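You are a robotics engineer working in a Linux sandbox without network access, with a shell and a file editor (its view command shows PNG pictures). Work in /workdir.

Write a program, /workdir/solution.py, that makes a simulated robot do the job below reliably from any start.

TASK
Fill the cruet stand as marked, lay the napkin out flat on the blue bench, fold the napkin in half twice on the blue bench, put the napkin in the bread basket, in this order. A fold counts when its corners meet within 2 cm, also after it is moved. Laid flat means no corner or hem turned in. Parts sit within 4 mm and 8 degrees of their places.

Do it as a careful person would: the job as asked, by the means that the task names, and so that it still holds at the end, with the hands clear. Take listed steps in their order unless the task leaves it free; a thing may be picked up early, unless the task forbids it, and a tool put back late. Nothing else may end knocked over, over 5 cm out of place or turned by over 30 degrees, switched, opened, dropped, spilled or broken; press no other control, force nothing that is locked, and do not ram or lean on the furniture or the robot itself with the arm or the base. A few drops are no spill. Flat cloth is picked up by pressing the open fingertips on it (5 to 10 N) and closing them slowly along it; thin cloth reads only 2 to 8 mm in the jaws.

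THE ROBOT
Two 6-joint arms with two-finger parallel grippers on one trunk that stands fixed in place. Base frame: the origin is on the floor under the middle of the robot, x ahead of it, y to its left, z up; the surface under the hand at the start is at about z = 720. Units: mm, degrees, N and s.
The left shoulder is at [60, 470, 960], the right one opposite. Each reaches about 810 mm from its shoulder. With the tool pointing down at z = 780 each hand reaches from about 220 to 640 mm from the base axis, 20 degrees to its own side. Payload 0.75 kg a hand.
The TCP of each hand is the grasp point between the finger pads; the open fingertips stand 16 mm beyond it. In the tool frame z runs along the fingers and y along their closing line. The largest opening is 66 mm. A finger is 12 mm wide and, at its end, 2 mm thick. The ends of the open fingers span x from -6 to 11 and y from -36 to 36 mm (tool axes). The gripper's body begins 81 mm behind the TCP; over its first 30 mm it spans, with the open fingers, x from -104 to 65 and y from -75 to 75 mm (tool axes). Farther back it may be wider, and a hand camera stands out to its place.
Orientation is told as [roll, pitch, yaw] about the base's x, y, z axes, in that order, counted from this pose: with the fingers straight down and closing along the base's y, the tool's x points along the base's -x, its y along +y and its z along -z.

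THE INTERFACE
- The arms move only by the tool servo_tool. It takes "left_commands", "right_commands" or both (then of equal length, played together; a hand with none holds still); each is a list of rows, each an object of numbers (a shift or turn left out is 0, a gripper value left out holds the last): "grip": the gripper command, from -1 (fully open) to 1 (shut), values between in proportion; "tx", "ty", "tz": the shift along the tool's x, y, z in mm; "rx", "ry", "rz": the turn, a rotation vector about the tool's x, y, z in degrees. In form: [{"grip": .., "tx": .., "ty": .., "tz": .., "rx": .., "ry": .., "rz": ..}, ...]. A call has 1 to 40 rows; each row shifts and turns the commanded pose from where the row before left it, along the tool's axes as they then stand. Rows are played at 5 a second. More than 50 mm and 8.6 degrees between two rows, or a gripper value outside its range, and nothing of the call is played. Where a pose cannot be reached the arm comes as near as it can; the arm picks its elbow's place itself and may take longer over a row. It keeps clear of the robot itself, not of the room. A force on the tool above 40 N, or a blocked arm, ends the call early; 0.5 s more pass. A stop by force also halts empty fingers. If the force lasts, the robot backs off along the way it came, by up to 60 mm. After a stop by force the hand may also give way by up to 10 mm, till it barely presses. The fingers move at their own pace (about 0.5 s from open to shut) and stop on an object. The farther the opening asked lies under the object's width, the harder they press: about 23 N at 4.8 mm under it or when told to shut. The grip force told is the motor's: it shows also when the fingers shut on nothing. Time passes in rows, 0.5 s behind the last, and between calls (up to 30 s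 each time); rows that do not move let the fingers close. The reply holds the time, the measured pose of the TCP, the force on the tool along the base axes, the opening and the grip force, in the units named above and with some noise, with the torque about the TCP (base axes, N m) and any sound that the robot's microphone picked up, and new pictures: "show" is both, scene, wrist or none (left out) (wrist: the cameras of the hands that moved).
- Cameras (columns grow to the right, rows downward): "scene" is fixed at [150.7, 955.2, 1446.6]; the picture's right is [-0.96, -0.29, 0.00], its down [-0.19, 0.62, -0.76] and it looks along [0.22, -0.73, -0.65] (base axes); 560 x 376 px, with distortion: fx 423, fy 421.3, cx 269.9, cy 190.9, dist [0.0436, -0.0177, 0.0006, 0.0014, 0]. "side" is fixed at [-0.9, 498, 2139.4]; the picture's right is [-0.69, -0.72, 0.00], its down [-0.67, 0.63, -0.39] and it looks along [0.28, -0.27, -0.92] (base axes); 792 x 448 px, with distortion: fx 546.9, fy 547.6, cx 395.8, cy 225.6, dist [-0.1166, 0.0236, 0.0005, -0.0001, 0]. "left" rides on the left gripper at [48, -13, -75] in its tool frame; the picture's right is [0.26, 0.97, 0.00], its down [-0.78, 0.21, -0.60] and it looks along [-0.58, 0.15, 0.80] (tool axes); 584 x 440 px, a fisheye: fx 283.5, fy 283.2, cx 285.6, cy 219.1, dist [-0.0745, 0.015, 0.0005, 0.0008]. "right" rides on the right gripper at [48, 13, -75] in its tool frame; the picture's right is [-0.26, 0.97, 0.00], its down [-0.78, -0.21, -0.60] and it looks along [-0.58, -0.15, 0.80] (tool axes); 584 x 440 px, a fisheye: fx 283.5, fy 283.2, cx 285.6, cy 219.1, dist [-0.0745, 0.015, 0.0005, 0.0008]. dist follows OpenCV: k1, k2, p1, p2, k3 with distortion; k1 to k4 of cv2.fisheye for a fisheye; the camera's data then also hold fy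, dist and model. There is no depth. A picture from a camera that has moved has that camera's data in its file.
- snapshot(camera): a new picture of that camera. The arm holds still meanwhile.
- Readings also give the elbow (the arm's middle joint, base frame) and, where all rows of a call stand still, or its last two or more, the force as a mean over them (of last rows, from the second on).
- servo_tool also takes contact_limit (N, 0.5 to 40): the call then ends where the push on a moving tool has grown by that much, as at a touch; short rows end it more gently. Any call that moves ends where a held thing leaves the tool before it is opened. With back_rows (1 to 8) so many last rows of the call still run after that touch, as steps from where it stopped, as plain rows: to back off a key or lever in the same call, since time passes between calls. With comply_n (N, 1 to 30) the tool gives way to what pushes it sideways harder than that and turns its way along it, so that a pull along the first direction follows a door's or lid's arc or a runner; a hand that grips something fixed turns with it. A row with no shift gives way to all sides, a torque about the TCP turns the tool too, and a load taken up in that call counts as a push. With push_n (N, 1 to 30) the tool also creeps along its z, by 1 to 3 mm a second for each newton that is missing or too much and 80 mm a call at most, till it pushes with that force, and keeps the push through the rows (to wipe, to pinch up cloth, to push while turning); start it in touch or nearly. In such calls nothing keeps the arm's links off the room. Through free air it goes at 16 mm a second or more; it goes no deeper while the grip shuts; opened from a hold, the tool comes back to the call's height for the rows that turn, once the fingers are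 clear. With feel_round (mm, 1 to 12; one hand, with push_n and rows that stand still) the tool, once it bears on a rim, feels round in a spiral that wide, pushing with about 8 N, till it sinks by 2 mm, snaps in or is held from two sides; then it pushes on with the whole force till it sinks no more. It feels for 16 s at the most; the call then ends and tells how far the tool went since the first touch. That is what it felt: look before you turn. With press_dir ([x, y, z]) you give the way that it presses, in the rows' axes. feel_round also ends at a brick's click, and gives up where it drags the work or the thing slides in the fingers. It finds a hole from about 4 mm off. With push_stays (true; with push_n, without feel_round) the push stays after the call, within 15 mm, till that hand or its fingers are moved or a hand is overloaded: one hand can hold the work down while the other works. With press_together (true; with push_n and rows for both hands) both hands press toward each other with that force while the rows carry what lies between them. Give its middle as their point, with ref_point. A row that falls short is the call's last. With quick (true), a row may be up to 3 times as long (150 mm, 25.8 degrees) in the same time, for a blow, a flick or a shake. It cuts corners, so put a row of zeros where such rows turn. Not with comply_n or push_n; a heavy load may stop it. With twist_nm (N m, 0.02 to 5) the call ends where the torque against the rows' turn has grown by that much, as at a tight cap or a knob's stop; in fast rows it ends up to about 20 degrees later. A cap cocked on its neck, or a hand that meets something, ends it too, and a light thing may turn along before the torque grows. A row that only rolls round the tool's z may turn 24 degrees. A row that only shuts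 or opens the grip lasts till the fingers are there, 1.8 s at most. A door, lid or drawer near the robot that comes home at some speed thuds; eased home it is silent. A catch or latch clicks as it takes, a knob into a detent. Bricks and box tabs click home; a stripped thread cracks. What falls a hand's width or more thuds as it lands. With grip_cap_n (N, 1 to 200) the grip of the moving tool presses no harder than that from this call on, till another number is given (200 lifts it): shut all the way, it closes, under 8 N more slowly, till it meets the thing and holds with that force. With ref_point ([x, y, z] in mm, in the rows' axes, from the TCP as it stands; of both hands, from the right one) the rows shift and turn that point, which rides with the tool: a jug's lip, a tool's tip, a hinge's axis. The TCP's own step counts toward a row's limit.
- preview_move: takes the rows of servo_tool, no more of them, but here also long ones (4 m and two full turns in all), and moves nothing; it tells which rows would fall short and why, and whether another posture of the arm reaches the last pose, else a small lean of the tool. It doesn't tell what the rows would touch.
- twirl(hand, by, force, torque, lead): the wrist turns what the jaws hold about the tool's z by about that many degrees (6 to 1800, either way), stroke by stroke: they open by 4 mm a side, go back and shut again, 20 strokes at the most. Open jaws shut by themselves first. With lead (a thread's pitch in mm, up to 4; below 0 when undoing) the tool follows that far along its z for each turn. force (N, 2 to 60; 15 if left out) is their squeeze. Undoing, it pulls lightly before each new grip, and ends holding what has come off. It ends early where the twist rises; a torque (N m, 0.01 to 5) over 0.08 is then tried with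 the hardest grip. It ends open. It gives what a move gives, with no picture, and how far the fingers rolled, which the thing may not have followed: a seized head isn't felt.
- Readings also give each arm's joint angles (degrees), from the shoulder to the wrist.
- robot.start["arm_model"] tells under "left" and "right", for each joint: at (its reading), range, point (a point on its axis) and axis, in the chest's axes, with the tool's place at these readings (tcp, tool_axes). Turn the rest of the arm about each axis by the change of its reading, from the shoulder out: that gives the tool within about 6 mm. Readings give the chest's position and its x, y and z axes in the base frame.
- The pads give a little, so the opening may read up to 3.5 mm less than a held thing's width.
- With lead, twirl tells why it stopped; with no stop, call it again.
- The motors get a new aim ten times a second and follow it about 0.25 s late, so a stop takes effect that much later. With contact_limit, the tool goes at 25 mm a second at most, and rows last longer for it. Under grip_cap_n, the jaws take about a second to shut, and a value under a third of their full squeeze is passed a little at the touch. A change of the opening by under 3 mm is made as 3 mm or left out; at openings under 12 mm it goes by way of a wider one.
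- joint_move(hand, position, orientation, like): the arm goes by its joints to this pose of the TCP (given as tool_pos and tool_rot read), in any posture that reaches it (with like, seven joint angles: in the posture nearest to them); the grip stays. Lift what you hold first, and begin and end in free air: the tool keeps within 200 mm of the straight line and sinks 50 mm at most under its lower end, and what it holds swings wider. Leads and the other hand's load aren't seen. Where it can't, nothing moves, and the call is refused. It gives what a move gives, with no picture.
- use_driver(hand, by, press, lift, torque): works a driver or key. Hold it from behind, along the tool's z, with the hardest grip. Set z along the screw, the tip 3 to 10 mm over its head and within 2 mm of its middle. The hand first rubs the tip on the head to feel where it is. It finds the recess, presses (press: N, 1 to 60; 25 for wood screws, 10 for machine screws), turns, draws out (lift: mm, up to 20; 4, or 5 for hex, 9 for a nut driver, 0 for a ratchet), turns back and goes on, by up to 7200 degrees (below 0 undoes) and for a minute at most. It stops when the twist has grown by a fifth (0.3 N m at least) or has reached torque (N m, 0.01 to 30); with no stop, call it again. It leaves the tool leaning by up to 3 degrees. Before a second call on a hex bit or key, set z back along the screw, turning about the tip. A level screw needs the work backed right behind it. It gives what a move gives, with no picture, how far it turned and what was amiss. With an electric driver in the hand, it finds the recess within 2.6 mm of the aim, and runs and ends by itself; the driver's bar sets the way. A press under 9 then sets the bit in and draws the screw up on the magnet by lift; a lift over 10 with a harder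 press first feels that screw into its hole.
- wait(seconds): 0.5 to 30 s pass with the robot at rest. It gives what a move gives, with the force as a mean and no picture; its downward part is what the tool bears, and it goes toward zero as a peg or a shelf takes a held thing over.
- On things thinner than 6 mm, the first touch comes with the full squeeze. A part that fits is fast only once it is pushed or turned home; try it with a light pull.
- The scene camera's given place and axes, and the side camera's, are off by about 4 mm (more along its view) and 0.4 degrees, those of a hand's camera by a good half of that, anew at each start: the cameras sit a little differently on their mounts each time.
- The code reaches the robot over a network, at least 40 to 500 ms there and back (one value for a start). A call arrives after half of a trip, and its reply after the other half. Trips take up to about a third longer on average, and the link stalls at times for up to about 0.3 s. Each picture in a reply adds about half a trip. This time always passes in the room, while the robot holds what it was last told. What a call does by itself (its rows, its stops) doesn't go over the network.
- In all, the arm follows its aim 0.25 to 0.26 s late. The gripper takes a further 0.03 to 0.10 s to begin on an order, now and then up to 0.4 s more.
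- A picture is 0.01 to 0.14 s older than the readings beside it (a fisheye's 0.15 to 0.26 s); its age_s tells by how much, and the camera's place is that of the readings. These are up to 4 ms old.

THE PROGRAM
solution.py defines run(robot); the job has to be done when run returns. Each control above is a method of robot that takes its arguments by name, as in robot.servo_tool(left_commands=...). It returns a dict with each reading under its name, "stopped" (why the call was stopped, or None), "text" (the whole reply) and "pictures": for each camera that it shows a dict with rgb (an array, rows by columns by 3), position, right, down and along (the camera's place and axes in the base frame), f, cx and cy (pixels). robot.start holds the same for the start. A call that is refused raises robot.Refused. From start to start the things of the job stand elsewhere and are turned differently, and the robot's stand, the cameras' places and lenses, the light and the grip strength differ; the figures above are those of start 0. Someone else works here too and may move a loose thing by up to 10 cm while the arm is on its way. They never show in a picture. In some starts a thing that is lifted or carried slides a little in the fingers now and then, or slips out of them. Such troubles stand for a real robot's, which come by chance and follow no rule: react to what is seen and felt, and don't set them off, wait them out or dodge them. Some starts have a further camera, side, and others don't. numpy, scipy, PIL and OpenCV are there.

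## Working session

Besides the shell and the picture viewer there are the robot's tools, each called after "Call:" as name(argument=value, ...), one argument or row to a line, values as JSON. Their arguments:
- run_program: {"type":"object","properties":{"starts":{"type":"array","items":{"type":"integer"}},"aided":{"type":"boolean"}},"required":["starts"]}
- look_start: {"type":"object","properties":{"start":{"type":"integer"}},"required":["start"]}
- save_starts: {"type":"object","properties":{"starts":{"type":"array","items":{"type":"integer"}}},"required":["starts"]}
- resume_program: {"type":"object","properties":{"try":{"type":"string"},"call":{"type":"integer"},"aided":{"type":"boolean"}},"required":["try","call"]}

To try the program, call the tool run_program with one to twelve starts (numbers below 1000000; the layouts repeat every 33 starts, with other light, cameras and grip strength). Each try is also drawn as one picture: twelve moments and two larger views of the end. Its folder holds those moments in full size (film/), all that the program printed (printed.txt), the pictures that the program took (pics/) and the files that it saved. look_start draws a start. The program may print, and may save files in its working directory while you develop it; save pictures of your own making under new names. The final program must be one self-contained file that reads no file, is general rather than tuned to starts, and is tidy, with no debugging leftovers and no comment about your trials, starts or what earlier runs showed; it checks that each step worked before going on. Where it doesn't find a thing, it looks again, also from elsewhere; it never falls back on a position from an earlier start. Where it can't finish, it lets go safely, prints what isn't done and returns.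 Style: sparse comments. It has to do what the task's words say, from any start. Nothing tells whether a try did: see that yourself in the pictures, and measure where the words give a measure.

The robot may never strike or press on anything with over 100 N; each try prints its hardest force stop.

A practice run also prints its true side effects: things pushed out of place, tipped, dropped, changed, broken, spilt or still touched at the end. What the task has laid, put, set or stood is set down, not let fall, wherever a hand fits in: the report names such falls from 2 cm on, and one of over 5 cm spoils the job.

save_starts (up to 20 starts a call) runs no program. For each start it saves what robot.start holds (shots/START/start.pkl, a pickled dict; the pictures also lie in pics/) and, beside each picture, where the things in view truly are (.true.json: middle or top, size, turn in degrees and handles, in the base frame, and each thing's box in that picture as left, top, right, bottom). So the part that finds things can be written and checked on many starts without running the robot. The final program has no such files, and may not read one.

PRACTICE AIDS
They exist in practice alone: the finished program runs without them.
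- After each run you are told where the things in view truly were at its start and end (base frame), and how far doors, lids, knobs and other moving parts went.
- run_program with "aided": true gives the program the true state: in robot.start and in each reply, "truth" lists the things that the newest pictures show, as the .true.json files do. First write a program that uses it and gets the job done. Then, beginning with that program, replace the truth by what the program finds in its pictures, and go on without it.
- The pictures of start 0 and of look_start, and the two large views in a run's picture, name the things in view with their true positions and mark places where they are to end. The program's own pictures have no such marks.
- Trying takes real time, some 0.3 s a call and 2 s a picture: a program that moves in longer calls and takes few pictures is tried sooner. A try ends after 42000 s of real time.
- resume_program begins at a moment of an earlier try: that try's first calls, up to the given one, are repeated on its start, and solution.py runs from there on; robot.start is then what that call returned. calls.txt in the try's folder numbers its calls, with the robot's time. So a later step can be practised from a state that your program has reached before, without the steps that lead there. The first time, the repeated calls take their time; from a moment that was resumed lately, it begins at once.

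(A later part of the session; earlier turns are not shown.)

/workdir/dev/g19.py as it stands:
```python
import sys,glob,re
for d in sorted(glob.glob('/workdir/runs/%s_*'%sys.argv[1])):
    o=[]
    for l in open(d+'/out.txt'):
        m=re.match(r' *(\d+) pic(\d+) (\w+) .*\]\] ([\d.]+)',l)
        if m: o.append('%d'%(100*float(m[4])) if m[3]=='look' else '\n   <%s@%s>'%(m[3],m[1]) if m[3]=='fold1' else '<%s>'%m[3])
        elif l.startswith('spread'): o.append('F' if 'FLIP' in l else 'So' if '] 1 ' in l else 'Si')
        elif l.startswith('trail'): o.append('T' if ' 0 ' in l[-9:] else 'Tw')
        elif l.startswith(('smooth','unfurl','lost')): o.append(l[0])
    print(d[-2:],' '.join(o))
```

```bash
cd /workdir/runs; for s in 35 38 41 44 46 60; do echo "=== $s"; grep -E "SEATED|RESULT|JUDGE|overhangs|mishap|Error|Unfinished|STOP|OFF|fold1 |fold2 |turned |stowed |undo|covered|^under" 135_start$s/out.txt | cut -c1-200; done
```

```text
=== 35
SEATED oil 2 z728 t0 | vin 1 z728 t0 | too 1 z728 t0 | sal 0 z728 t0 | pep 1 z728 t0
off 30 [-2.   0.6] off 30 [-1.1  0.8] overhangs [1.4 0.3]
 617 pic4 fold1 [[241, -72, 3], [243, -75, 4], [571, -76, 4], [578, -78, 2]] 0.51 top 12 gaps [3, 7]
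RESULT fold1 8 True the first fold is crooked
JUDGE [[2.0, 0.0], [2.0, 3.7], [0.3, 0.0]] 4.2
RESULT fold1 8 True the napkin's corners do not meet
under 0.0
under 0.0
OFF right 739.8 [ 537.5  -68.3  762.9  -46.    10.9 -170.4] [-2.6  6.   4.8 -0.6  0.8  0.8] 11 left joints allow a turn about the tool's z of: [320.0, -20.0] / right joints allow a turn about the tool
OFF left 755.3 [540.4  69.1 763.5  46.   10.9 169.8] [ 6.9 11.7 -4.8 -0.9 -0.1  0.9] 10 left joints allow a turn about the tool's z of: [330.0, -20.0]
OFF right 759.0 [ 541.9  -69.9  742.9  -46.    10.9 -170.4] [  9.5 -14.2  -0.1   0.4   0.2  -1. ] 8 right joints allow a turn about the tool's z of: [20.0, -330.0]
RESULT fold1 6 True the strip's layers were not all caught
 781 pic13 fold2 [[573, -89, 2], [571, -94, 1], [560, -80, 2], [566, -82, 1]] 0.27 top 18 gaps [5, 15, 17, 9, 13, 6]
RESULT fold2 18 True the second fold is crooked
OFF right 788.2 [ 604.9 -165.6  839.3    0.   -13.5   37.3] [ 1.7 -0.9 20.6 -0.4 -0.2  0.6] 14 right joints allow a turn about the tool's z of: [180.0, -160.0]
OFF right 792.6 [501.8 -30.4 839.3   0.  -13.5  37.3] [ 1.5  0.9 18.1 -0.1 -0.   0. ] 14 right joints allow a turn about the tool's z of: [160.0, -180.0]
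covered [569.3 -82.6] [574.7 -95.5]
JUDGE [[10.1, 0.0], [14.9, 9.4]] 17.6
RESULT fold2 18 False the napkin's corners do not meet
 825 pic15 turned [[489, 44, 1], [497, 40, 1], [480, 32, 2], [483, 38, 1]] 0.27 top 16 gaps [8, 15, 18, 8, 14, 6]
RESULT turned 19 True the folds came open
 865 pic17 turned [[495, 54, 1], [503, 50, 1], [485, 42, 2], [488, 48, 1]] 0.27 top 17 gaps [8, 15, 19, 9, 15, 6]
RESULT turned 20 True the folds came open
 905 pic19 turned [[502, 64, 1], [510, 60, 1], [492, 53, 2], [495, 59, 1]] 0.27 top 17 gaps [8, 14, 19, 8, 15, 6]
RESULT turned 19 True the folds came open
mishap the napkin is not in the basket
trail undo 0 
off 30 [-3.  -0.1] off 30 [-2.6  0.1] overhangs [3.1 2.5]
1228 pic26 fold1 [[575, -78, 1], [570, -74, 1], [234, -55, 1], [245, -68, 3]] 0.49 top 29 gaps [6, 17]
RESULT fold1 17 True the first fold is crooked
JUDGE [[1.4, 7.8], [3.1, 5.9], [2.5, 0.0]] 8.4
RESULT fold1 17 True the napkin's corners do not meet
under 0.0
under 0.0
OFF left 1348.0 [539.3  89.1 762.9  46.   10.9 169.2] [ -5.7 -11.9   7.7   1.2   0.9  -1.2] 11 left joints allow a turn about the tool's z of: [320.0, -20.0] / right joints allow a turn about the tool
OFF right 1348.0 [ 536.5  -69.7  762.9  -46.    10.9 -171.6] [-4.   8.2  6.2 -0.9  0.2  0.2] 12 left joints allow a turn about the tool's z of: [320.0, -20.0] / right joints allow a turn about the too
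OFF left 1349.1 [539.3  89.1 762.9  46.   10.9 169.2] [-4.4 -9.7  4.3  0.4  0.1 -0.3] 11 left joints allow a turn about the tool's z of: [320.0, -20.0] / right joints allow a turn about the tool's z o
OFF right 1349.1 [ 536.5  -69.7  762.9  -46.    10.9 -171.6] [-3.8  8.9  5.  -0.8  0.4  0.4] 12 left joints allow a turn about the tool's z of: [320.0, -20.0] / right joints allow a turn about the too
OFF left 1350.2 [539.3  89.1 762.9  46.   10.9 169.2] [-5.8 -9.4  3.8  0.4  0.1 -1. ] 11 left joints allow a turn about the tool's z of: [320.0, -20.0] / right joints allow a turn about the tool's z o
OFF right 1350.2 [ 536.5  -69.7  762.9  -46.    10.9 -171.6] [-4.6  7.1  3.3 -0.3 -0.1  0.4] 12 left joints allow a turn about the tool's z of: [320.0, -20.0] / right joints allow a turn about the too
OFF left 1365.0 [547.1  51.3 763.5  46.   10.9 169.2] [17.5 26.1 -7.6 -1.5 -0.   2. ] 6 left joints allow a turn about the tool's z of: [330.0, -10.0]
OFF right 1368.9 [ 536.4  -70.7  742.9  -46.    10.9 -171.6] [ 17.9 -28.7  -4.    1.5   0.5  -1.5] 9 right joints allow a turn about the tool's z of: [20.0, -320.0]
RESULT fold1 34 True the strip's layers were not all caught
1394 pic35 fold2 [[554, -71, 1], [550, -68, 0], [570, -71, 3], [545, -104, 3]] 0.27 top 28 gaps [5, 16, 20, 34, 36, 41]
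RESULT fold2 41 False the second fold is crooked
mishap the second fold is crooked
trail undo 0 
    attempt.fold_once(self.hands.flatten(() if tip is None else self.hands.undo(tip)))
    if tag=='look' and now()>END+(120 if N.area>.85*SIDE**2 else 0): raise Unfinished('dev time')
sol.Unfinished: dev time
=== 38
SEATED oil 0 z728 t0 | vin 0 z728 t0 | too 2 z728 t0 | sal 1 z728 t0 | pep 1 z728 t0
off 30 [-2.8  0.3] off 30 [-1.8  1.6] overhangs [2.5 0.2]
 532 pic5 fold1 [[575, -77, 1], [554, -64, 1], [237, -73, 4], [244, -78, 5]] 0.47 top 22 gaps [24, 8]
RESULT fold1 25 True the first fold is crooked
mishap the first fold is crooked
trail undo 0 
OFF left 589.3 [ 406.4   -5.6  750.9    0.    -6.  -126.9] [-3.5  3.4 -8.1 -0.9  0.2  0.3] 6 left joints allow a turn about the tool's z of: [90.0, -250.0] / right joints allow a turn about the tool's
OFF right 845.2 [ 650.2 -130.4 1034.3   44.   -10.6  -49.3] [-0.9  2.   7.9  0.5 -0.2  0.2] 22 left joints allow a turn about the tool's z of: [60.0, -290.0] / right joints allow a turn about the tool
off 30 [-2.5  1.3] off 30 [-0.5  2.4] overhangs [ 1.2 -1.9]
OFF left 949.8 [555.1  63.1 746.2 -11.7 -13.8   1.4] [ 2.4 -2.5  9.1 -0.6 -0.7 -0.1] 6 left joints allow a turn about the tool's z of: [210.0, -130.0] / right joints allow a turn about the tool's z of
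OFF left 950.5 [555.1  63.1 746.2 -11.7 -13.8   1.4] [ 2.7 -1.   8.7 -0.4 -0.7  0.1] 6 left joints allow a turn about the tool's z of: [210.0, -130.0]
 958 pic16 fold1 [[574, -70, 1], [254, -52, 1], [240, -76, 1], [564, -79, 10]] 0.51 top 27 gaps [27, 16]
RESULT fold1 28 True the first fold is crooked
mishap the first fold is crooked
trail undo 0 
off 30 [12.2  1.3] off 30 [-1.8  2. ] overhangs [-13.5  -0.2]
1240 pic24 fold1 [[241, -72, 1], [559, -65, 12], [583, -60, 4], [255, -68, 2]] 0.47 top 31 gaps [25, 14]
RESULT fold1 26 True the first fold is crooked
mishap the first fold is crooked
trail undo 0 
    attempt.fold_once(self.hands.flatten(() if tip is None else self.hands.undo(tip)))
    if tag=='look' and now()>END+(120 if N.area>.85*SIDE**2 else 0): raise Unfinished('dev time')
sol.Unfinished: dev time
=== 41
SEATED oil 1 z728 t0 | vin 1 z728 t0 | too 1 z728 t0 | sal 1 z728 t0 | pep 1 z728 t0
OFF left 341.3 [570.  220.  769.   -0.    0.  -37.1] [ 1.6 -8.3  1.1 -0.7 -0.7 -0.3] 13 left joints allow a turn about the tool's z of: [160.0, -180.0]
off 30 [ -4.3 -10.1] off 30 [-2.5  0.3] overhangs [14.4  2.1]
 663 pic7 fold1 [[247, -78, 6], [251, -71, 5], [583, -60, 1], [581, -71, 1]] 0.48 top 32 gaps [8, 11]
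RESULT fold1 11 True the first fold is crooked
JUDGE [[1.0, 1.0], [14.4, 0.8], [2.1, 0.0]] 14.4
RESULT fold1 11 False the napkin's corners do not meet
under 0.0
under 0.0
RESULT fold1 9 True the strip's layers were not all caught
 794 pic16 fold2 [[571, -81, 7], [571, -72, 3], [569, -65, 1], [566, -77, 1]] 0.24 top 31 gaps [9, 17, 7, 8, 7, 12]
RESULT fold2 17 True the second fold is crooked
OFF right 803.3 [494.4 -16.1 839.3   0.  -13.5  38.8] [ 3.1  2.8 19.3 -0.2 -0.8 -0.2] 12 right joints allow a turn about the tool's z of: [170.0, -180.0]
covered [572.2 -77.3] [571.2 -80.8]
JUDGE [[11.1, 1.0], [17.9, 0.8]] 17.9
RESULT fold2 17 False the napkin's corners do not meet
 832 pic18 turned [[505, 1, 7], [496, 5, 3], [491, 7, 1], [501, -1, 1]] 0.25 top 29 gaps [10, 16, 5, 7, 8, 12]
RESULT turned 16 True the folds came open
 872 pic21 stowed [[477, -297, 12], [469, -293, 8], [460, -288, 7], [473, -297, 7]] 0.26 top 32 gaps [9, 19, 10, 6, 5, 15]
RESULT stowed 20 True the folds came open
JUDGE [[7.8, 1.0], [17.9, 0.8]] 17.9
RESULT stowed 20 False the napkin's corners do not meet
mishap once more
trail undo 0 
off 30 [-1.5  2.6] off 30 [-2.6  1.9] overhangs [-1.1  0.7]
1067 pic27 fold1 [[241, -75, 1], [247, -64, 4], [579, -73, 1], [572, -78, 1]] 0.49 top 25 gaps [12, 8]
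RESULT fold1 13 True the first fold is crooked
OFF right 1083.2 [497.6 -19.1 839.3   0.  -13.5  38.4] [-3.  -0.8 13.8 -0.1  0.2  0.2] 12 right joints allow a turn about the tool's z of: [170.0, -180.0]
JUDGE [[4.3, 0.0], [1.2, 5.8], [0.7, 0.0]] 7.2
RESULT fold1 13 True the napkin's corners do not meet
under 0.0
under 0.0
RESULT fold1 24 True the strip's layers were not all caught
1203 pic36 fold2 [[571, -103, 6], [561, -81, 3], [565, -76, 1], [558, -81, 1]] 0.27 top 30 gaps [24, 28, 6, 26, 3, 8]
RESULT fold2 28 False the second fold is crooked
mishap the second fold is crooked
trail undo 0 
off 30 [7.6 2.8] off 30 [-2.8  1.1] overhangs [-10.5   1.7]
OFF right 1416.1 [261.6  85.  809.    0.    0.    0. ] [-4.5 -0.5 -7.7 -0.2  0.3 -0.1] 8 left joints allow a turn about the tool's z of: [210.0, -130.0] / right joints allow a turn about the tool's z 
1420 pic41 fold1 [[578, -61, 1], [258, -69, 1], [245, -66, 3], [568, -71, 1]] 0.48 top 23 gaps [13, 14]
RESULT fold1 14 True the first fold is crooked
JUDGE [[0.0, 10.2], [7.0, 7.7], [1.7, 0.0]] 12.4
RESULT fold1 14 True the napkin's corners do not meet
under 0.0
under 0.0
OFF left 1526.2 [541.7  65.4 763.5  46.   10.9 167.4] [ 5.   8.2 -2.3 -0.8 -0.5  1. ] 9 left joints allow a turn about the tool's z of: [330.0, -10.0]
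RESULT fold1 21 True the strip's layers were not all caught
1550 pic50 fold2 [[567, -64, 1], [558, -87, 10], [579, -82, 4], [560, -74, 1]] 0.26 top 26 gaps [26, 21, 22, 12, 15, 20]
RESULT fold2 26 True the second fold is crooked
OFF right 1555.8 [ 602.5 -161.   839.3    0.   -13.5   37.8] [ 1.5 -3.8 16.4 -0.3  0.   0.4] 14 right joints allow a turn about the tool's z of: [190.0, -160.0]
OFF right 1559.4 [498.3 -26.7 839.3   0.  -13.5  37.8] [ 4.   1.8 21.1 -0.2 -0.3 -0.2] 14 right joints allow a turn about the tool's z of: [170.0, -180.0]
covered [569.5 -91. ] [573.8 -94.9]
JUDGE [[14.2, 10.2], [11.0, 11.9]] 18.5
RESULT fold2 26 False the napkin's corners do not meet
1589 pic52 turned [[494, 0, 1], [512, -15, 8], [519, 4, 1], [500, -11, 1]] 0.27 top 22 gaps [24, 25, 21, 12, 14, 24]
RESULT turned 25 True the folds came open
1631 pic55 stowed [[444, -282, 9], [463, -291, 13], [466, -282, 16], [453, -282, 7]] 0.25 top 31 gaps [21, 23, 9, 9, 14, 15]
RESULT stowed 23 True the folds came open
JUDGE [[4.0, 10.5], [11.0, 11.9]] 16.2
RESULT stowed 23 False the napkin's corners do not meet
1674 pic57 stowed [[444, -116, 9], [463, -126, 13], [465, -116, 16], [452, -117, 7]] 0.25 top 30 gaps [21, 22, 10, 8, 15, 15]
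=== 44
OFF right 40.2 [299.2 137.4 979.5   0.  -41.1  96.3] [ 3.4 -4.6 -5.6 -0.3  0.9  0.1] 29 right joints allow a turn about the tool's z of: [220.0, -130.0]
OFF left 269.8 [647.6 254.6 965.    0.  -20.  -20.2] [  0.2  -0.  -11.9  -0.    0.7  -0.1] 15 left joints allow a turn about the tool's z of: [170.0, -170.0]
SEATED oil 40 z724 t73 | vin 2 z728 t0 | too 1 z728 t0 | sal 0 z728 t0 | pep 1 z728 t0
OFF left 422.8 [574.3 231.5 799.    0.    0.  -21.1] [ 1.  -6.7  8.1 -0.4 -0.6 -0.1] 15 left joints allow a turn about the tool's z of: [170.0, -170.0] / right joints allow a turn about the tool's z o
OFF left 424.1 [574.3 231.5 751.    0.    0.  -21.1] [ 6.5 -1.6  4.9 -0.3 -1.   0.2] 11 left joints allow a turn about the tool's z of: [170.0, -170.0] / right joints allow a turn about the tool's z o
OFF right 666.1 [ 608.9 -162.7  811.5   -0.2  -11.9   44.9] [ 5.5 -2.7  5.8 -0.5 -1.3 -0.5] 8 left joints allow a turn about the tool's z of: [150.0, -190.0] / right joints allow a turn about the tool
OFF right 915.6 [ 581.6 -149.9  814.4    0.3  -10.3   32.4] [ 2.1  0.2  7.7  0.  -0.6 -0.1] 13 left joints allow a turn about the tool's z of: [170.0, -170.0] / right joints allow a turn about the too
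off 30 [-3.4  1.7] off 30 [-2.3  1.8] overhangs [1.7 0.5]
 990 pic17 fold1 [[575, -75, 9], [245, -74, 6], [239, -66, 9], [552, -55, 1]] 0.5 top 18 gaps [10, 31]
RESULT fold1 32 True the first fold is crooked
mishap the first fold is crooked
trail undo 0 
OFF left 1060.3 [408.3 -33.3 798.6  -2.9 -12.9  17. ] [-4.1  8.5  0.4 -0.3 -0.  -0.2] 6 left joints allow a turn about the tool's z of: [250.0, -90.0] / right joints allow a turn about the tool's z of
off 30 [-1.9  0.5] off 30 [-5.9  4. ] overhangs [1.4 1.8]
1420 pic27 fold1 [[256, -89, 1], [583, -69, 1], [575, -79, 7], [242, -76, 8]] 0.51 top 13 gaps [14, 20]
RESULT fold1 20 True the first fold is crooked
mishap the first fold is crooked
trail undo 0 
    attempt.fold_once(self.hands.flatten(() if tip is None else self.hands.undo(tip)))
    if tag=='look' and now()>END+(120 if N.area>.85*SIDE**2 else 0): raise Unfinished('dev time')
sol.Unfinished: dev time
=== 46
SEATED oil 1 z728 t0 | vin 2 z728 t0 | too 2 z728 t0 | sal 0 z728 t0 | pep 1 z728 t0
STOP left 409.0 stopped in row 1 (left hand): the force on the tool passed its limit at 46 N (the readings [-4.   1.2  4. ] [ 7.8  1.1 10.6]
STOP right 409.0 stopped in row 1 (left hand): the force on the tool passed its limit at 46 N (the readings [-5.3 -9.2  1. ] [ 3.8 -1.5 12.9]
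OFF right 598.1 [ 297.6 -112.   799.    -3.    -0.   -47.6] [ 1.   6.5  4.7  0.6 -0.   0.1] 39 right joints allow a turn about the tool's z of: [70.0, -270.0] / stops so far: 1, the hardest at 46 N
off 30 [-2.2  2.2] off 30 [-3.4  1.2] overhangs [0.  2.2]
 800 pic11 fold1 [[581, -62, 17], [575, -76, 3], [260, -65, 25], [255, -67, 1]] 0.49 top 25 gaps [20, 24]
RESULT fold1 25 True the first fold is crooked
mishap the first fold is crooked
trail undo 0 
off 30 [-1.8  1.7] off 30 [-4.3  2.7] overhangs [0.1 1.6]
1189 pic21 fold1 [[242, -71, 5], [570, -76, 1], [575, -75, 8], [260, -62, 17]] 0.49 top 21 gaps [8, 23]
RESULT fold1 23 True the first fold is crooked
mishap the first fold is crooked
trail undo 0 
    attempt.fold_once(self.hands.flatten(() if tip is None else self.hands.undo(tip)))
    if tag=='look' and now()>END+(120 if N.area>.85*SIDE**2 else 0): raise Unfinished('dev time')
sol.Unfinished: dev time
=== 60
OFF right 74.1 [ 380. -520. 1080.    0.    0.    0.] [-5.4  1.7 -8.5  0.7  0.4 -0.1] 35 right joints allow a turn about the tool's z of: [180.0, -160.0]
SEATED oil 1 z728 t0 | vin 1 z728 t0 | too 1 z728 t0 | sal 1 z728 t0 | pep 1 z728 t0
OFF right 446.7 [ 609.5 -160.5  810.9    0.7  -11.1   45.1] [ 4.9 -0.8  7.7 -0.3 -0.3  0. ] 7 left joints allow a turn about the tool's z of: [160.0, -190.0] / right joints allow a turn about the tool
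off 30 [-1.8  2.8] off 30 [-1.9  5.3] overhangs [-1.  -3.4]
OFF left 576.0 [ 542.3 -131.1  880.3  -55.2  -37.2   16. ] [-3.   0.1 -8.8  0.9  0.6 -0.6] 3 left joints allow a turn about the tool's z of: [220.0, -120.0] / right joints allow a turn about the tool'
 590 pic5 fold1 [[246, -65, 1], [246, -65, 6], [575, -87, 1], [577, -86, 1]] 0.48 top 22 gaps [5, 2]
RESULT fold1 5 True the first fold is crooked
JUDGE [[2.9, 2.0], [2.0, 1.5], [-3.4, 0.0]] 3.5
RESULT fold1 5 True the napkin's corners do not meet
OFF right 653.7 [271.8 -62.5 733.3  52.    0.   -4.1] [ 2.7  6.2 10.6  1.  -0.9  0.1] -30 right joints allow a turn about the tool's z of: [50.0, -40.0]
under 0.0
OFF right 660.0 [269.8 -62.4 739.9  52.    0.   -4.1] [ 2.6  1.3  7.8  0.1 -0.1 -0.2] -30 right hand out of reach, approached as far as the arm can: row 3 (row 3: the arm would meet the robot's body; 
under 0.0
OFF left 710.6 [542.8  44.4 763.5  46.   10.9 168.9] [ 8.3 11.2 -3.4 -0.6 -0.4  1.1] 6 left joints allow a turn about the tool's z of: [340.0, -10.0]
OFF right 714.3 [ 539.9  -98.5  742.9  -46.    10.9 -173.8] [  9.8 -14.6  -3.5   0.9   0.   -1.2] 12 right joints allow a turn about the tool's z of: [20.0, -320.0]
RESULT fold1 62 True the strip's layers were not all caught
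 735 pic16 fold2 [[493, -104, 9], [572, -120, 1], [555, -95, 2], [554, -98, 0]] 0.27 top 25 gaps [80, 62, 30, 61, 28, 3]
RESULT fold2 81 False the second fold is crooked
mishap the second fold is crooked
trail undo 0 
OFF left 846.6 [429.9 -19.7 798.8  -2.    8.3  85.5] [  2.   14.  -24.9   1.4  -2.3   1. ] 7 left joints allow a turn about the tool's z of: [310.0, -30.0] / right joints allow a turn about the tool's
off 30 [-2.6  3.2] off 30 [-0.4  4.5] overhangs [-0.7 -4.1]
OFF right 1324.1 [ 328.2 -129.3 1093.8   -0.   -10.2   51.8] [-1.   1.6 -9.8 -0.3  0.8 -0.3] 40 left joints allow a turn about the tool's z of: [170.0, -170.0] / right joints allow a turn about the to
1325 pic29 fold1 [[256, -61, 17], [258, -57, 1], [592, -59, 3], [585, -61, 3]] 0.48 top 23 gaps [16, 7]
RESULT fold1 17 True the first fold is crooked
JUDGE [[1.3, 24.2], [1.7, 18.1], [-4.1, 0.0]] 24.2
RESULT fold1 17 False the napkin's corners do not meet
under 0.0
under 0.0
OFF left 1437.9 [554.7 101.7 763.5  46.   10.9 168.1] [ 7.2 10.   0.3 -0.5  0.3  0.9] 9 left joints allow a turn about the tool's z of: [330.0, -10.0]
RESULT fold1 15 True the strip's layers were not all caught
1462 pic38 fold2 [[574, -73, 1], [572, -66, 16], [579, -60, 1], [574, -64, 1]] 0.23 top 27 gaps [16, 13, 17, 8, 15, 6]
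RESULT fold2 18 True the second fold is crooked
covered [579.1 -63.5] [574.3 -74. ]
JUDGE [[10.3, 24.2], [12.2, 18.1]] 27.1
RESULT fold2 18 False the napkin's corners do not meet
1501 pic40 turned [[479, 46, 1], [470, 36, 9], [471, 41, 1], [474, 36, 1]] 0.25 top 27 gaps [15, 9, 9, 11, 8, 5]
RESULT turned 16 True the folds came open
1541 pic43 stowed [[459, -265, 7], [457, -285, 13], [454, -280, 7], [457, -289, 7]] 0.26 top 33 gaps [20, 15, 8, 24, 7, 9]
RESULT stowed 24 True the folds came open
JUDGE [[6.2, 39.7], [12.2, 18.1]] 41.5
RESULT stowed 24 False the napkin's corners do not meet
1601 pic45 stowed [[374, -204, 7], [373, -224, 13], [369, -218, 7], [373, -228, 7]] 0.26 top 33 gaps [20, 14, 9, 24, 7, 10]
```

```bash
cd /workdir/dev; python3 g19.py 135 2>&1 | cut -c1-900
```

```text
35 19 T 39 Si 73 So 97 
   <fold1@617> <near> <near> <arched> <clamped> <clamped> <over> <laid> <laid> <fold2> <near> <turned> <clamped> <turned> <clamped> <turned> <clamped> 27 T 44 Si 47 So 95 u 95 
   <fold1@1228> <near> <near> <arched> <clamped> <clamped> <over> <laid> <laid> <fold2> 27 T 46
38 18 T 38 Si 48 So 97 u 97 
   <fold1@532> 47 T 34 So 50 So 52 Si 48 Tw 34 So 52 Si 95 u 95 s 96 
   <fold1@958> 51 T 44 Si 91 u 91 F 74 u 75 So 95 
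   <fold1@1240> 47 T 46 Si 42 Si 37 Tw 36 So 38
41 20 T 34 So 30 So 30 Tw 38 Si 77 So 96 
   <fold1@663> <near> <near> <arched> <clamped> <clamped> <over> <laid> <laid> <fold2> <near> <turned> <clamped> <laid> <stowed> <near> 26 T 43 Si 89 s 93 
   <fold1@1067> <near> <near> <arched> <clamped> <clamped> <over> <laid> <laid> <fold2> 27 T 63 So 77 Si 93 
   <fold1@1420> <near> <near> <arched> <clamped> <clamped> <over> <laid> <laid> <fold2> <near> <turned> <clamped> <laid> <stowed> <near> <stowed>
44 19 T 38 Si 69 So l 61 So 63 Si 90 s 95 u 96 So 93 u u u 93 F 80 So 79 u 79 Si 90 s 95 s 95 s 97 
   <fold1@990> 50 T 37 So 48 So 50 Si 48 Tw 47 Si 74 u u 74 So 95 
   <fold1@1420> 51 T 44
46 16 T 42 So l 27 T 52 Si 98 u 97 F 77 u 77 Si 77 So 83 Si 95 
   <fold1@800> 49 T 41 So 50 Si 57 So 94 u u 94 F 75 u 75 So 97 
   <fold1@1189> 49 T 46 So 57 Si 89 u 89 s 95 s 95 s 96 So 97 u 97 F 75
60 27 T 43 So 86 u u 86 Si 96 
   <fold1@590> <near> <near> <arched> <arched> <arched> <clamped> <clamped> <over> <laid> <laid> <fold2> 27 T 43 Si l 40 Si 34 Si 37 Tw 39 Si 68 u u u 69 So 95 F 79 u 79 Si 97 
   <fold1@1325> <near> <near> <arched> <clamped> <clamped> <over> <laid> <laid> <fold2> <near> <turned> <clamped> <laid> <stowed> <near> <stowed>
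```

```bash
cd /workdir/dev; cat zo.py; cat tops.py; cat wide.py | head -30; cat pairs.py | head -30
```

```text
"""zo.py cols size RUN:kL,kR : crops round the fingertips"""
import sys,cv2,numpy as np
cols=int(sys.argv[1]); sz=int(sys.argv[2]); ims=[]
for a in sys.argv[3:]:
    r,ks=a.split(':')
    for k in ks.split(','):
        im=cv2.imread('/workdir/runs/%s/top%02d.png'%(r,int(k.rstrip('LRlr'))))
        if k[-1] in 'LRlr': x=584*(k[-1] in 'Rr'); im=np.ascontiguousarray(np.rot90(im[20:280,x+155:x+415],1 if k[-1] in 'Rl' else -1))
        im=cv2.resize(im,(sz,sz),interpolation=cv2.INTER_CUBIC); cv2.putText(im,k,(5,22),0,.7,(0,255,255),2); ims.append(im)
ims+=[ims[0]*0]*(-len(ims)%cols)
cv2.imwrite('/workdir/dev/o.png',np.vstack([np.hstack(ims[k:k+cols]) for k in range(0,len(ims),cols)]))
"""tops.py cols size RUN:k,k ... : the numbered topNN.png pictures"""
import sys,cv2,numpy as np,os
if os.path.exists('/workdir/dev/o.png'): os.remove('/workdir/dev/o.png')
ims=[]; cols=int(sys.argv[1]); size=int(sys.argv[2])
for a in sys.argv[3:]:
    r,ks=a.split(':')
    for k in ks.split(','):
        im=cv2.imread('/workdir/runs/%s/top%02d.png'%(r,int(k)))
        ims.append(cv2.resize(im,(size,size),interpolation=cv2.INTER_AREA))
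ims+=[ims[0]*0]*(-len(ims)%cols)
cv2.imwrite('/workdir/dev/o.png',np.vstack([np.hstack(ims[k:k+cols]) for k in range(0,len(ims),cols)]))
"""wide.py cols scale RUN:k,k : 2:1 pictures"""
import sys,cv2,numpy as np
cols=int(sys.argv[1]); sc=float(sys.argv[2]); ims=[]
for a in sys.argv[3:]:
    r,ks=a.split(':')
    ims+=[cv2.resize(cv2.imread('/workdir/runs/%s/top%02d.png'%(r,int(k))),(int(520*sc),int(260*sc)),interpolation=cv2.INTER_AREA) for k in ks.split(',')]
ims+=[ims[0]*0]*(-len(ims)%cols)
cv2.imwrite('/workdir/dev/o.png',np.vstack([np.hstack(ims[k:k+cols]) for k in range(0,len(ims),cols)]))
"""pairs.py cols scale RUN:k,k : both wrist views"""
import sys,cv2,numpy as np
cols=int(sys.argv[1]); sc=float(sys.argv[2]); ims=[]
for a in sys.argv[3:]:
    r,ks=a.split(':')
    ims+=[cv2.resize(im,(int(1168*sc),int(440*sc)),interpolation=cv2.INTER_AREA) for k in ks.split(',') for im in [cv2.imread('/workdir/runs/%s/top%02d.png'%(r,int(k)))] if im is not None]
ims+=[ims[0]*0]*(-len(ims)%cols)
cv2.imwrite('/workdir/dev/o.png',np.vstack([np.hstack(ims[k:k+cols]) for k in range(0,len(ims),cols)]))
```

```bash
cd /workdir/dev; python3 tops.py 4 400 135_start38:4,5,15,16,23,24 135_start44:16,17 135_start46:10,11,20,21
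```

```text
(no output)
```

View /workdir/dev/o.png

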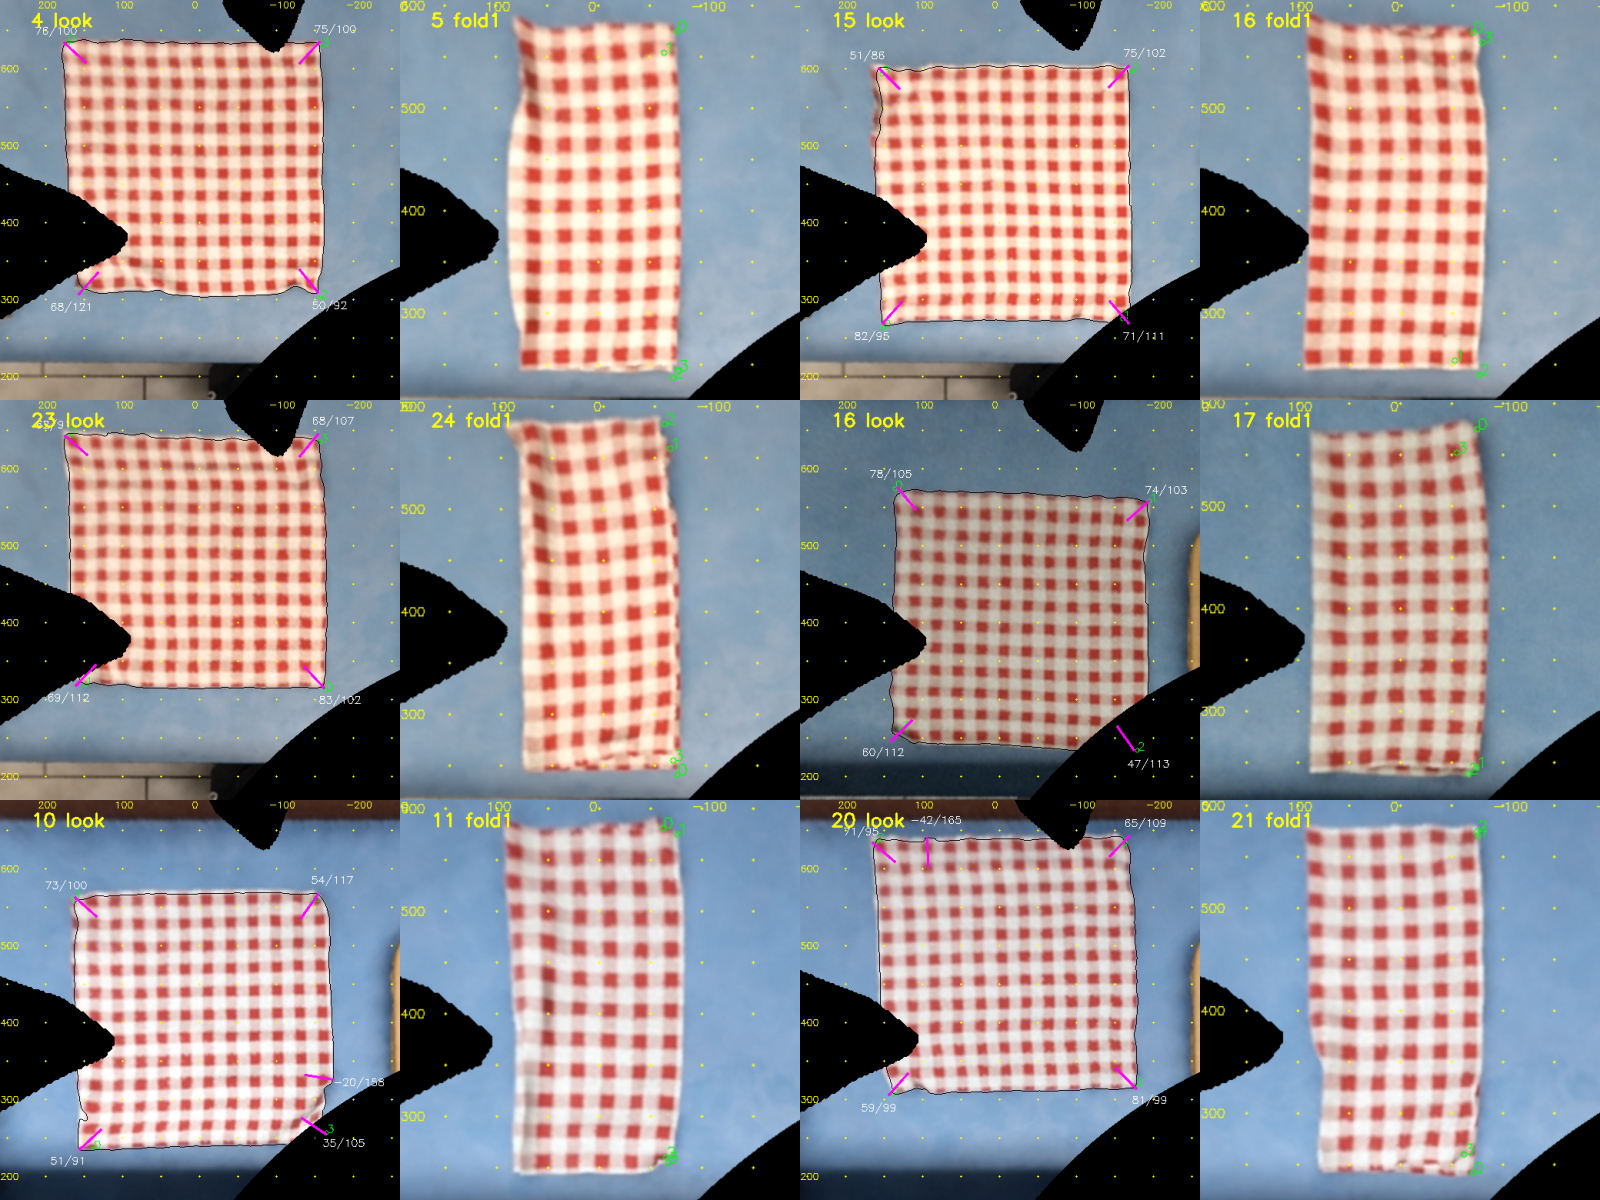

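```bash
cd /workdir/runs; for s in 35 38 41 44 46 60; do echo "=== $s"; grep -B3 -A4 -E "^midline" 135_start$s/out.txt | grep -E "look|seen|pinch|overh|midline" | cut -c1-220; done
```

```text
=== 35
 563 pic3 look [[308, -149, 1], [636, -162, 3], [645, 168, 2], [317, 178, 1]] 0.97 top 8 shear 0.3 328 329
   seen 1.005 [330. 340. 330. 325.] -1.3 [2. 4. 5. 4.] [3. 4.] [10, 14, 16, 13] 
midline [ 2.6 -0.2] [1.4 1.5]
off 0 [1.1 2.3] off 0 [1.6 1.7] pinch [2.4, 2.2]
off 30 [-2.   0.6] off 30 [-1.1  0.8] overhangs [1.4 0.3]
 590 pinched [[335, -154, 1], [605, -165, 3], [618, 166, 2], [349, 180, 1]] 0.82 top 31 shear 0.1 270 333
1152 pic25 look [[634, 173, 1], [326, 180, 15], [305, -147, 3], [624, -160, 4]] 0.95 top 15 shear -1.0 314 330
   seen 0.985 [332. 332. 321. 327.] 0.8 [10.  4.  4.  9.] [8. 6.] [13, 14, 14, 16] 
midline [-3.8 -2.1] [1.4 1.4]
off 0 [4.4 4.2] off 0 [2.1 0.1] off 0 [-2.6 -4. ] off 0 [ 0.1 -1.8] off 0 [ 0.7 -1.1] off 0 [ 1.1 -1.1] pinch [1.9, 1.9]
off 30 [-3.  -0.1] off 30 [-2.6  0.1] overhangs [3.1 2.5]
1202 pinched [[618, 172, 1], [354, 181, 15], [334, -150, 3], [597, -161, 4]] 0.82 top 30 shear -1.6 264 333
=== 38
 484 pic4 look [[634, 171, 1], [312, 151, 16], [302, -157, 2], [630, -159, 1]] 0.97 top 16 shear -2.8 325 319
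   seen 0.988 [325. 340. 328. 322.] 1.9 [ 7.  4.  6. 12.] [9. 5.] [11, 14, 16, 26] 
midline [ 1.1 -1.2] [1.6 1.5]
off 0 [-1.3 -0.7] off 0 [0.4 1.2] pinch [2.1, 2.1]
off 30 [-2.8  0.3] off 30 [-1.8  1.6] overhangs [2.5 0.2]
 505 pinched [[607, 169, 1], [345, 156, 16], [332, -163, 1], [600, -164, 1]] 0.82 top 25 shear -3.2 265 326
 912 pic15 look [[263, 151, 1], [275, -160, 15], [597, -172, 1], [593, 153, 13]] 0.96 top 15 shear -2.2 318 326
   seen 0.991 [331. 326. 329. 329.] 1.8 [8. 6. 0. 5.] [6. 5.] [26, 13, 14, 14] 
midline [1.8 2.9] [1.7 1.7]
off 0 [-0.4 -0.2] off 0 [0.8 1.1] pinch [1.8, 1.8]
off 30 [-2.5  1.3] off 30 [-0.5  2.4] overhangs [ 1.2 -1.9]
 936 pinched [[295, 157, 1], [306, -163, 16], [567, -173, 1], [566, 151, 10]] 0.81 top 33 shear -2.9 322 267
1184 pic23 look [[312, -164, 1], [319, 149, 1], [643, 170, 5], [635, -157, 1]] 0.95 top 14 shear -3.8 320 324
   seen 0.985 [324. 333. 327. 329.] 1.5 [7. 5. 0. 9.] [6. 4.] [15, 16, 15, 23] 
midline [ 1.5 -4.7] [1.5 1.5]
off 0 [-0.7  0.5] off 0 [1.5 2.3] pinch [2.1, 2.1]
off 30 [12.2  1.3] off 30 [-1.8  2. ] overhangs [-13.5  -0.2]
1209 pinched [[341, -166, 1], [350, 156, 1], [599, 176, 3], [605, -154, 1]] 0.78 top 23 gaps []
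=== 41
 596 pic6 look [[612, -160, 1], [292, -132, 1], [306, 178, 4], [638, 172, 6]] 0.96 top 11 shear 0.6 326 322
   seen 0.986 [323. 334. 334. 323.] 1.3 [13.  2.  3.  2.] [9. 5.] [25, 14, 13, 13] 
midline [ 0.3 -4.6] [1.6 1.5]
off 0 [ 0.6 -1.3] off 0 [3.3 1.9] off 0 [ 0.6 -0.5] off 0 [-1.4 -2.6] off 0 [-1.8 -3.1] off 0 [2.8 2.8] pinch [2.5, 2.2]
off 30 [ -4.3 -10.1] off 30 [-2.5  0.3] overhangs [14.4  2.1]
 639 pinched [[587, -159, 1], [321, -125, 1], [357, 194, 6], [608, 176, 1]] 0.79 top 30 gaps []
1000 pic26 look [[583, -176, 2], [260, -177, 1], [256, 151, 3], [585, 148, 2]] 0.93 top 12 shear -0.4 326 326
   seen 0.983 [328. 326. 329. 327.] 0.4 [5. 5. 8. 0.] [5. 6.] [16, 16, 18, 14] 
midline [2.9 0.8] [1.5 1.6]
off 0 [2.5 2.1] off 0 [0.5 0.6] off 0 [-2.4 -3.5] off 0 [1.7 1.6] off 0 [2. 1.] off 0 [-4.3 -2.9] pinch [2.1, 2.2]
off 30 [-1.5  2.6] off 30 [-2.6  1.9] overhangs [-1.1  0.7]
1046 pinched [[553, -182, 2], [287, -175, 1], [290, 157, 3], [559, 149, 1]] 0.81 top 34 shear -0.8 268 332
1358 pic40 look [[589, 176, 1], [599, -140, 1], [273, -149, 3], [270, 154, 1]] 0.93 top 11 shear -1.5 310 323
   seen 0.976 [334. 325. 320. 328.] -1.1 [ 8. 13.  6. 15.] [12.  5.] [16, 28, 19, 21] 
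midline [4.1 4.6] [1.6 1.6]
off 0 [0.5 0.7] off 0 [-0.9  1.3] pinch [2.7, 2.1]
off 30 [7.6 2.8] off 30 [-2.8  1.1] overhangs [-10.5   1.7]
1388 pinched [[551, 187, 1], [572, -138, 1], [308, -158, 2], [298, 162, 1]] 0.8 top 30 gaps []
=== 44
 934 pic16 look [[574, 136, 1], [558, -195, 1], [234, -179, 1], [261, 128, 24]] 0.97 top 24 shear -3.1 320 319
   seen 0.994 [331. 328. 326. 334.] 1.8 [13.  5.  7. 10.] [11.  6.] [16, 14, 23, 14] 
midline [0.7 1.7] [1.4 1.7]
off 0 [0.5 1.3] off 0 [3.4 2.9] off 0 [-0.3  0.3] off 0 [-0.7 -0.5] pinch [2.3, 2.3]
off 30 [-3.4  1.7] off 30 [-2.3  1.8] overhangs [1.7 0.5]
 965 pinched [[544, 140, 1], [530, -195, 1], [261, -184, 1], [287, 130, 23]] 0.82 top 31 shear -3.5 325 263
1373 pic26 look [[314, -172, 1], [296, 147, 3], [620, 165, 6], [637, -166, 9]] 0.95 top 12 shear 1.0 326 324
   seen 0.977 [326. 333. 325. 322.] -2.0 [2. 2. 2. 9.] [7. 8.] [9, 12, 12, 10] 
midline [-4.3 -0.4] [1.3 1.4]
off 0 [0.2 1.5] off 0 [ 1.4 -1. ] pinch [1.9, 10.3]
off 30 [-1.9  0.5] off 30 [-5.9  4. ] overhangs [1.4 1.8]
1398 pinched [[344, -175, 3], [330, 153, 2], [591, 170, 5], [619, -163, 6]] 0.82 top 30 shear 0.5 331 268
=== 46
 754 pic10 look [[236, 138, 1], [562, 163, 1], [558, -146, 20], [257, -165, 3]] 0.95 top 20 shear 2.4 314 306
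   seen 0.987 [324. 335. 332. 322.] -0.7 [ 9. 14.  8.  1.] [10.  6.] [14, 28, 14, 13] 
midline [1.9 1.3] [1.5 1.6]
off 0 [0.4 0.7] off 0 [-1.1  1.3] pinch [1.8, 2.2]
off 30 [-2.2  2.2] off 30 [-3.4  1.2] overhangs [0.  2.2]
 779 pinched [[265, 158, 1], [534, 163, 1], [533, -153, 20], [283, -165, 11]] 0.81 top 33 shear 0.4 260 320
1146 pic20 look [[318, -176, 1], [307, 138, 1], [636, 160, 9], [630, -157, 16]] 0.97 top 16 shear -3.4 316 321
   seen 0.994 [328. 335. 328. 328.] 0.7 [ 5. 10.  3.  8.] [7. 4.] [13, 24, 16, 12] 
midline [ 2.4 -1.8] [1.4 1.5]
off 0 [-0.5 -0.5] off 0 [-0.2  1.1] pinch [1.8, 2.2]
off 30 [-1.8  1.7] off 30 [-4.3  2.7] overhangs [0.1 1.6]
1169 pinched [[350, -183, 1], [340, 143, 1], [608, 159, 9], [603, -158, 16]] 0.81 top 33 shear -4.2 322 261
=== 60
 538 pic4 look [[234, -148, 2], [561, -152, 5], [561, 170, 1], [240, 177, 7]] 0.96 top 10 shear 0.4 324 324
   seen 0.990 [323. 327. 328. 335.] -0.4 [11.  6.  3.  1.] [9. 5.] [17, 14, 17, 15] 
midline [-0.6  3.2] [1.3 1.6]
off 0 [0.4 1.8] off 0 [0.2 1.4] pinch [2.2, 2.9]
off 30 [-1.8  2.8] off 30 [-1.9  5.3] overhangs [-1.  -3.4]
 567 pinched [[264, -152, 2], [531, -157, 5], [532, 175, 1], [267, 175, 9]] 0.81 top 31 shear 0.1 266 329
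1270 pic28 look [[570, -189, 6], [242, -176, 6], [264, 156, 3], [585, 137, 3]] 0.97 top 10 shear 0.4 325 329
   seen 1.014 [334. 332. 326. 338.] -0.3 [7. 6. 4. 1.] [5. 3.] [14, 13, 19, 14] 
midline [ 3.2 -0.7] [1.4 1.6]
off 0 [0.2 1.6] off 0 [-0.5  0.4] pinch [2.6, 2.2]
off 30 [-2.6  3.2] off 30 [-0.4  4.5] overhangs [-0.7 -4.1]
1301 pinched [[541, -191, 4], [275, -178, 6], [286, 156, 3], [556, 139, 1]] 0.82 top 33 shear -1.1 268 332
```

```bash
cd /workdir/dev; python3 zo.py 6 266 135_start35:29R,30R,32R,33R,34R,35 135_start41:30R,31R,33R,34R,35R,36 135_start41:44R,45R,47R,48R,49R,50 135_start60:10R,11R,13R,14R,15R,16 135_start35:7R,8R,10R,11R,12R,13; grep -n "def settle" -A22 parts/10_base.py
```

```text
375:    def settle(self, arms, within=1.0, tries=4):
376-        for _ in range(tries):
377-            off = [arm for arm in arms if norm(arm.pose()[:3] - arm.goal[:3]) > within]
378-            if not off:
379-                break
380-            self.play({arm: [arm.goal] for arm in off})
381-
382-    def set_grip(self, grips, rows=2, **options):
383-        commands = {}
384-        for arm, grip in grips.items():
385-            commands[arm.name + "_commands"] = [{"grip": float(g)} for g in np.linspace(arm.grip, grip, rows + 1)[1:]]
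386-            arm.grip = grip
387-        return self.note(self.robot.servo_tool(**commands, **options))
388-
389-    def wait(self, seconds):
390-        self.note(self.robot.wait(seconds=seconds))
391-        self.rested = True
392-
393-    def look(self, camera):
394-        arm = camera if isinstance(camera, Arm) else None
395-        if arm and not self.rested:
396-            self.wait(0.5)
397-        name = arm.name if arm else camera
```

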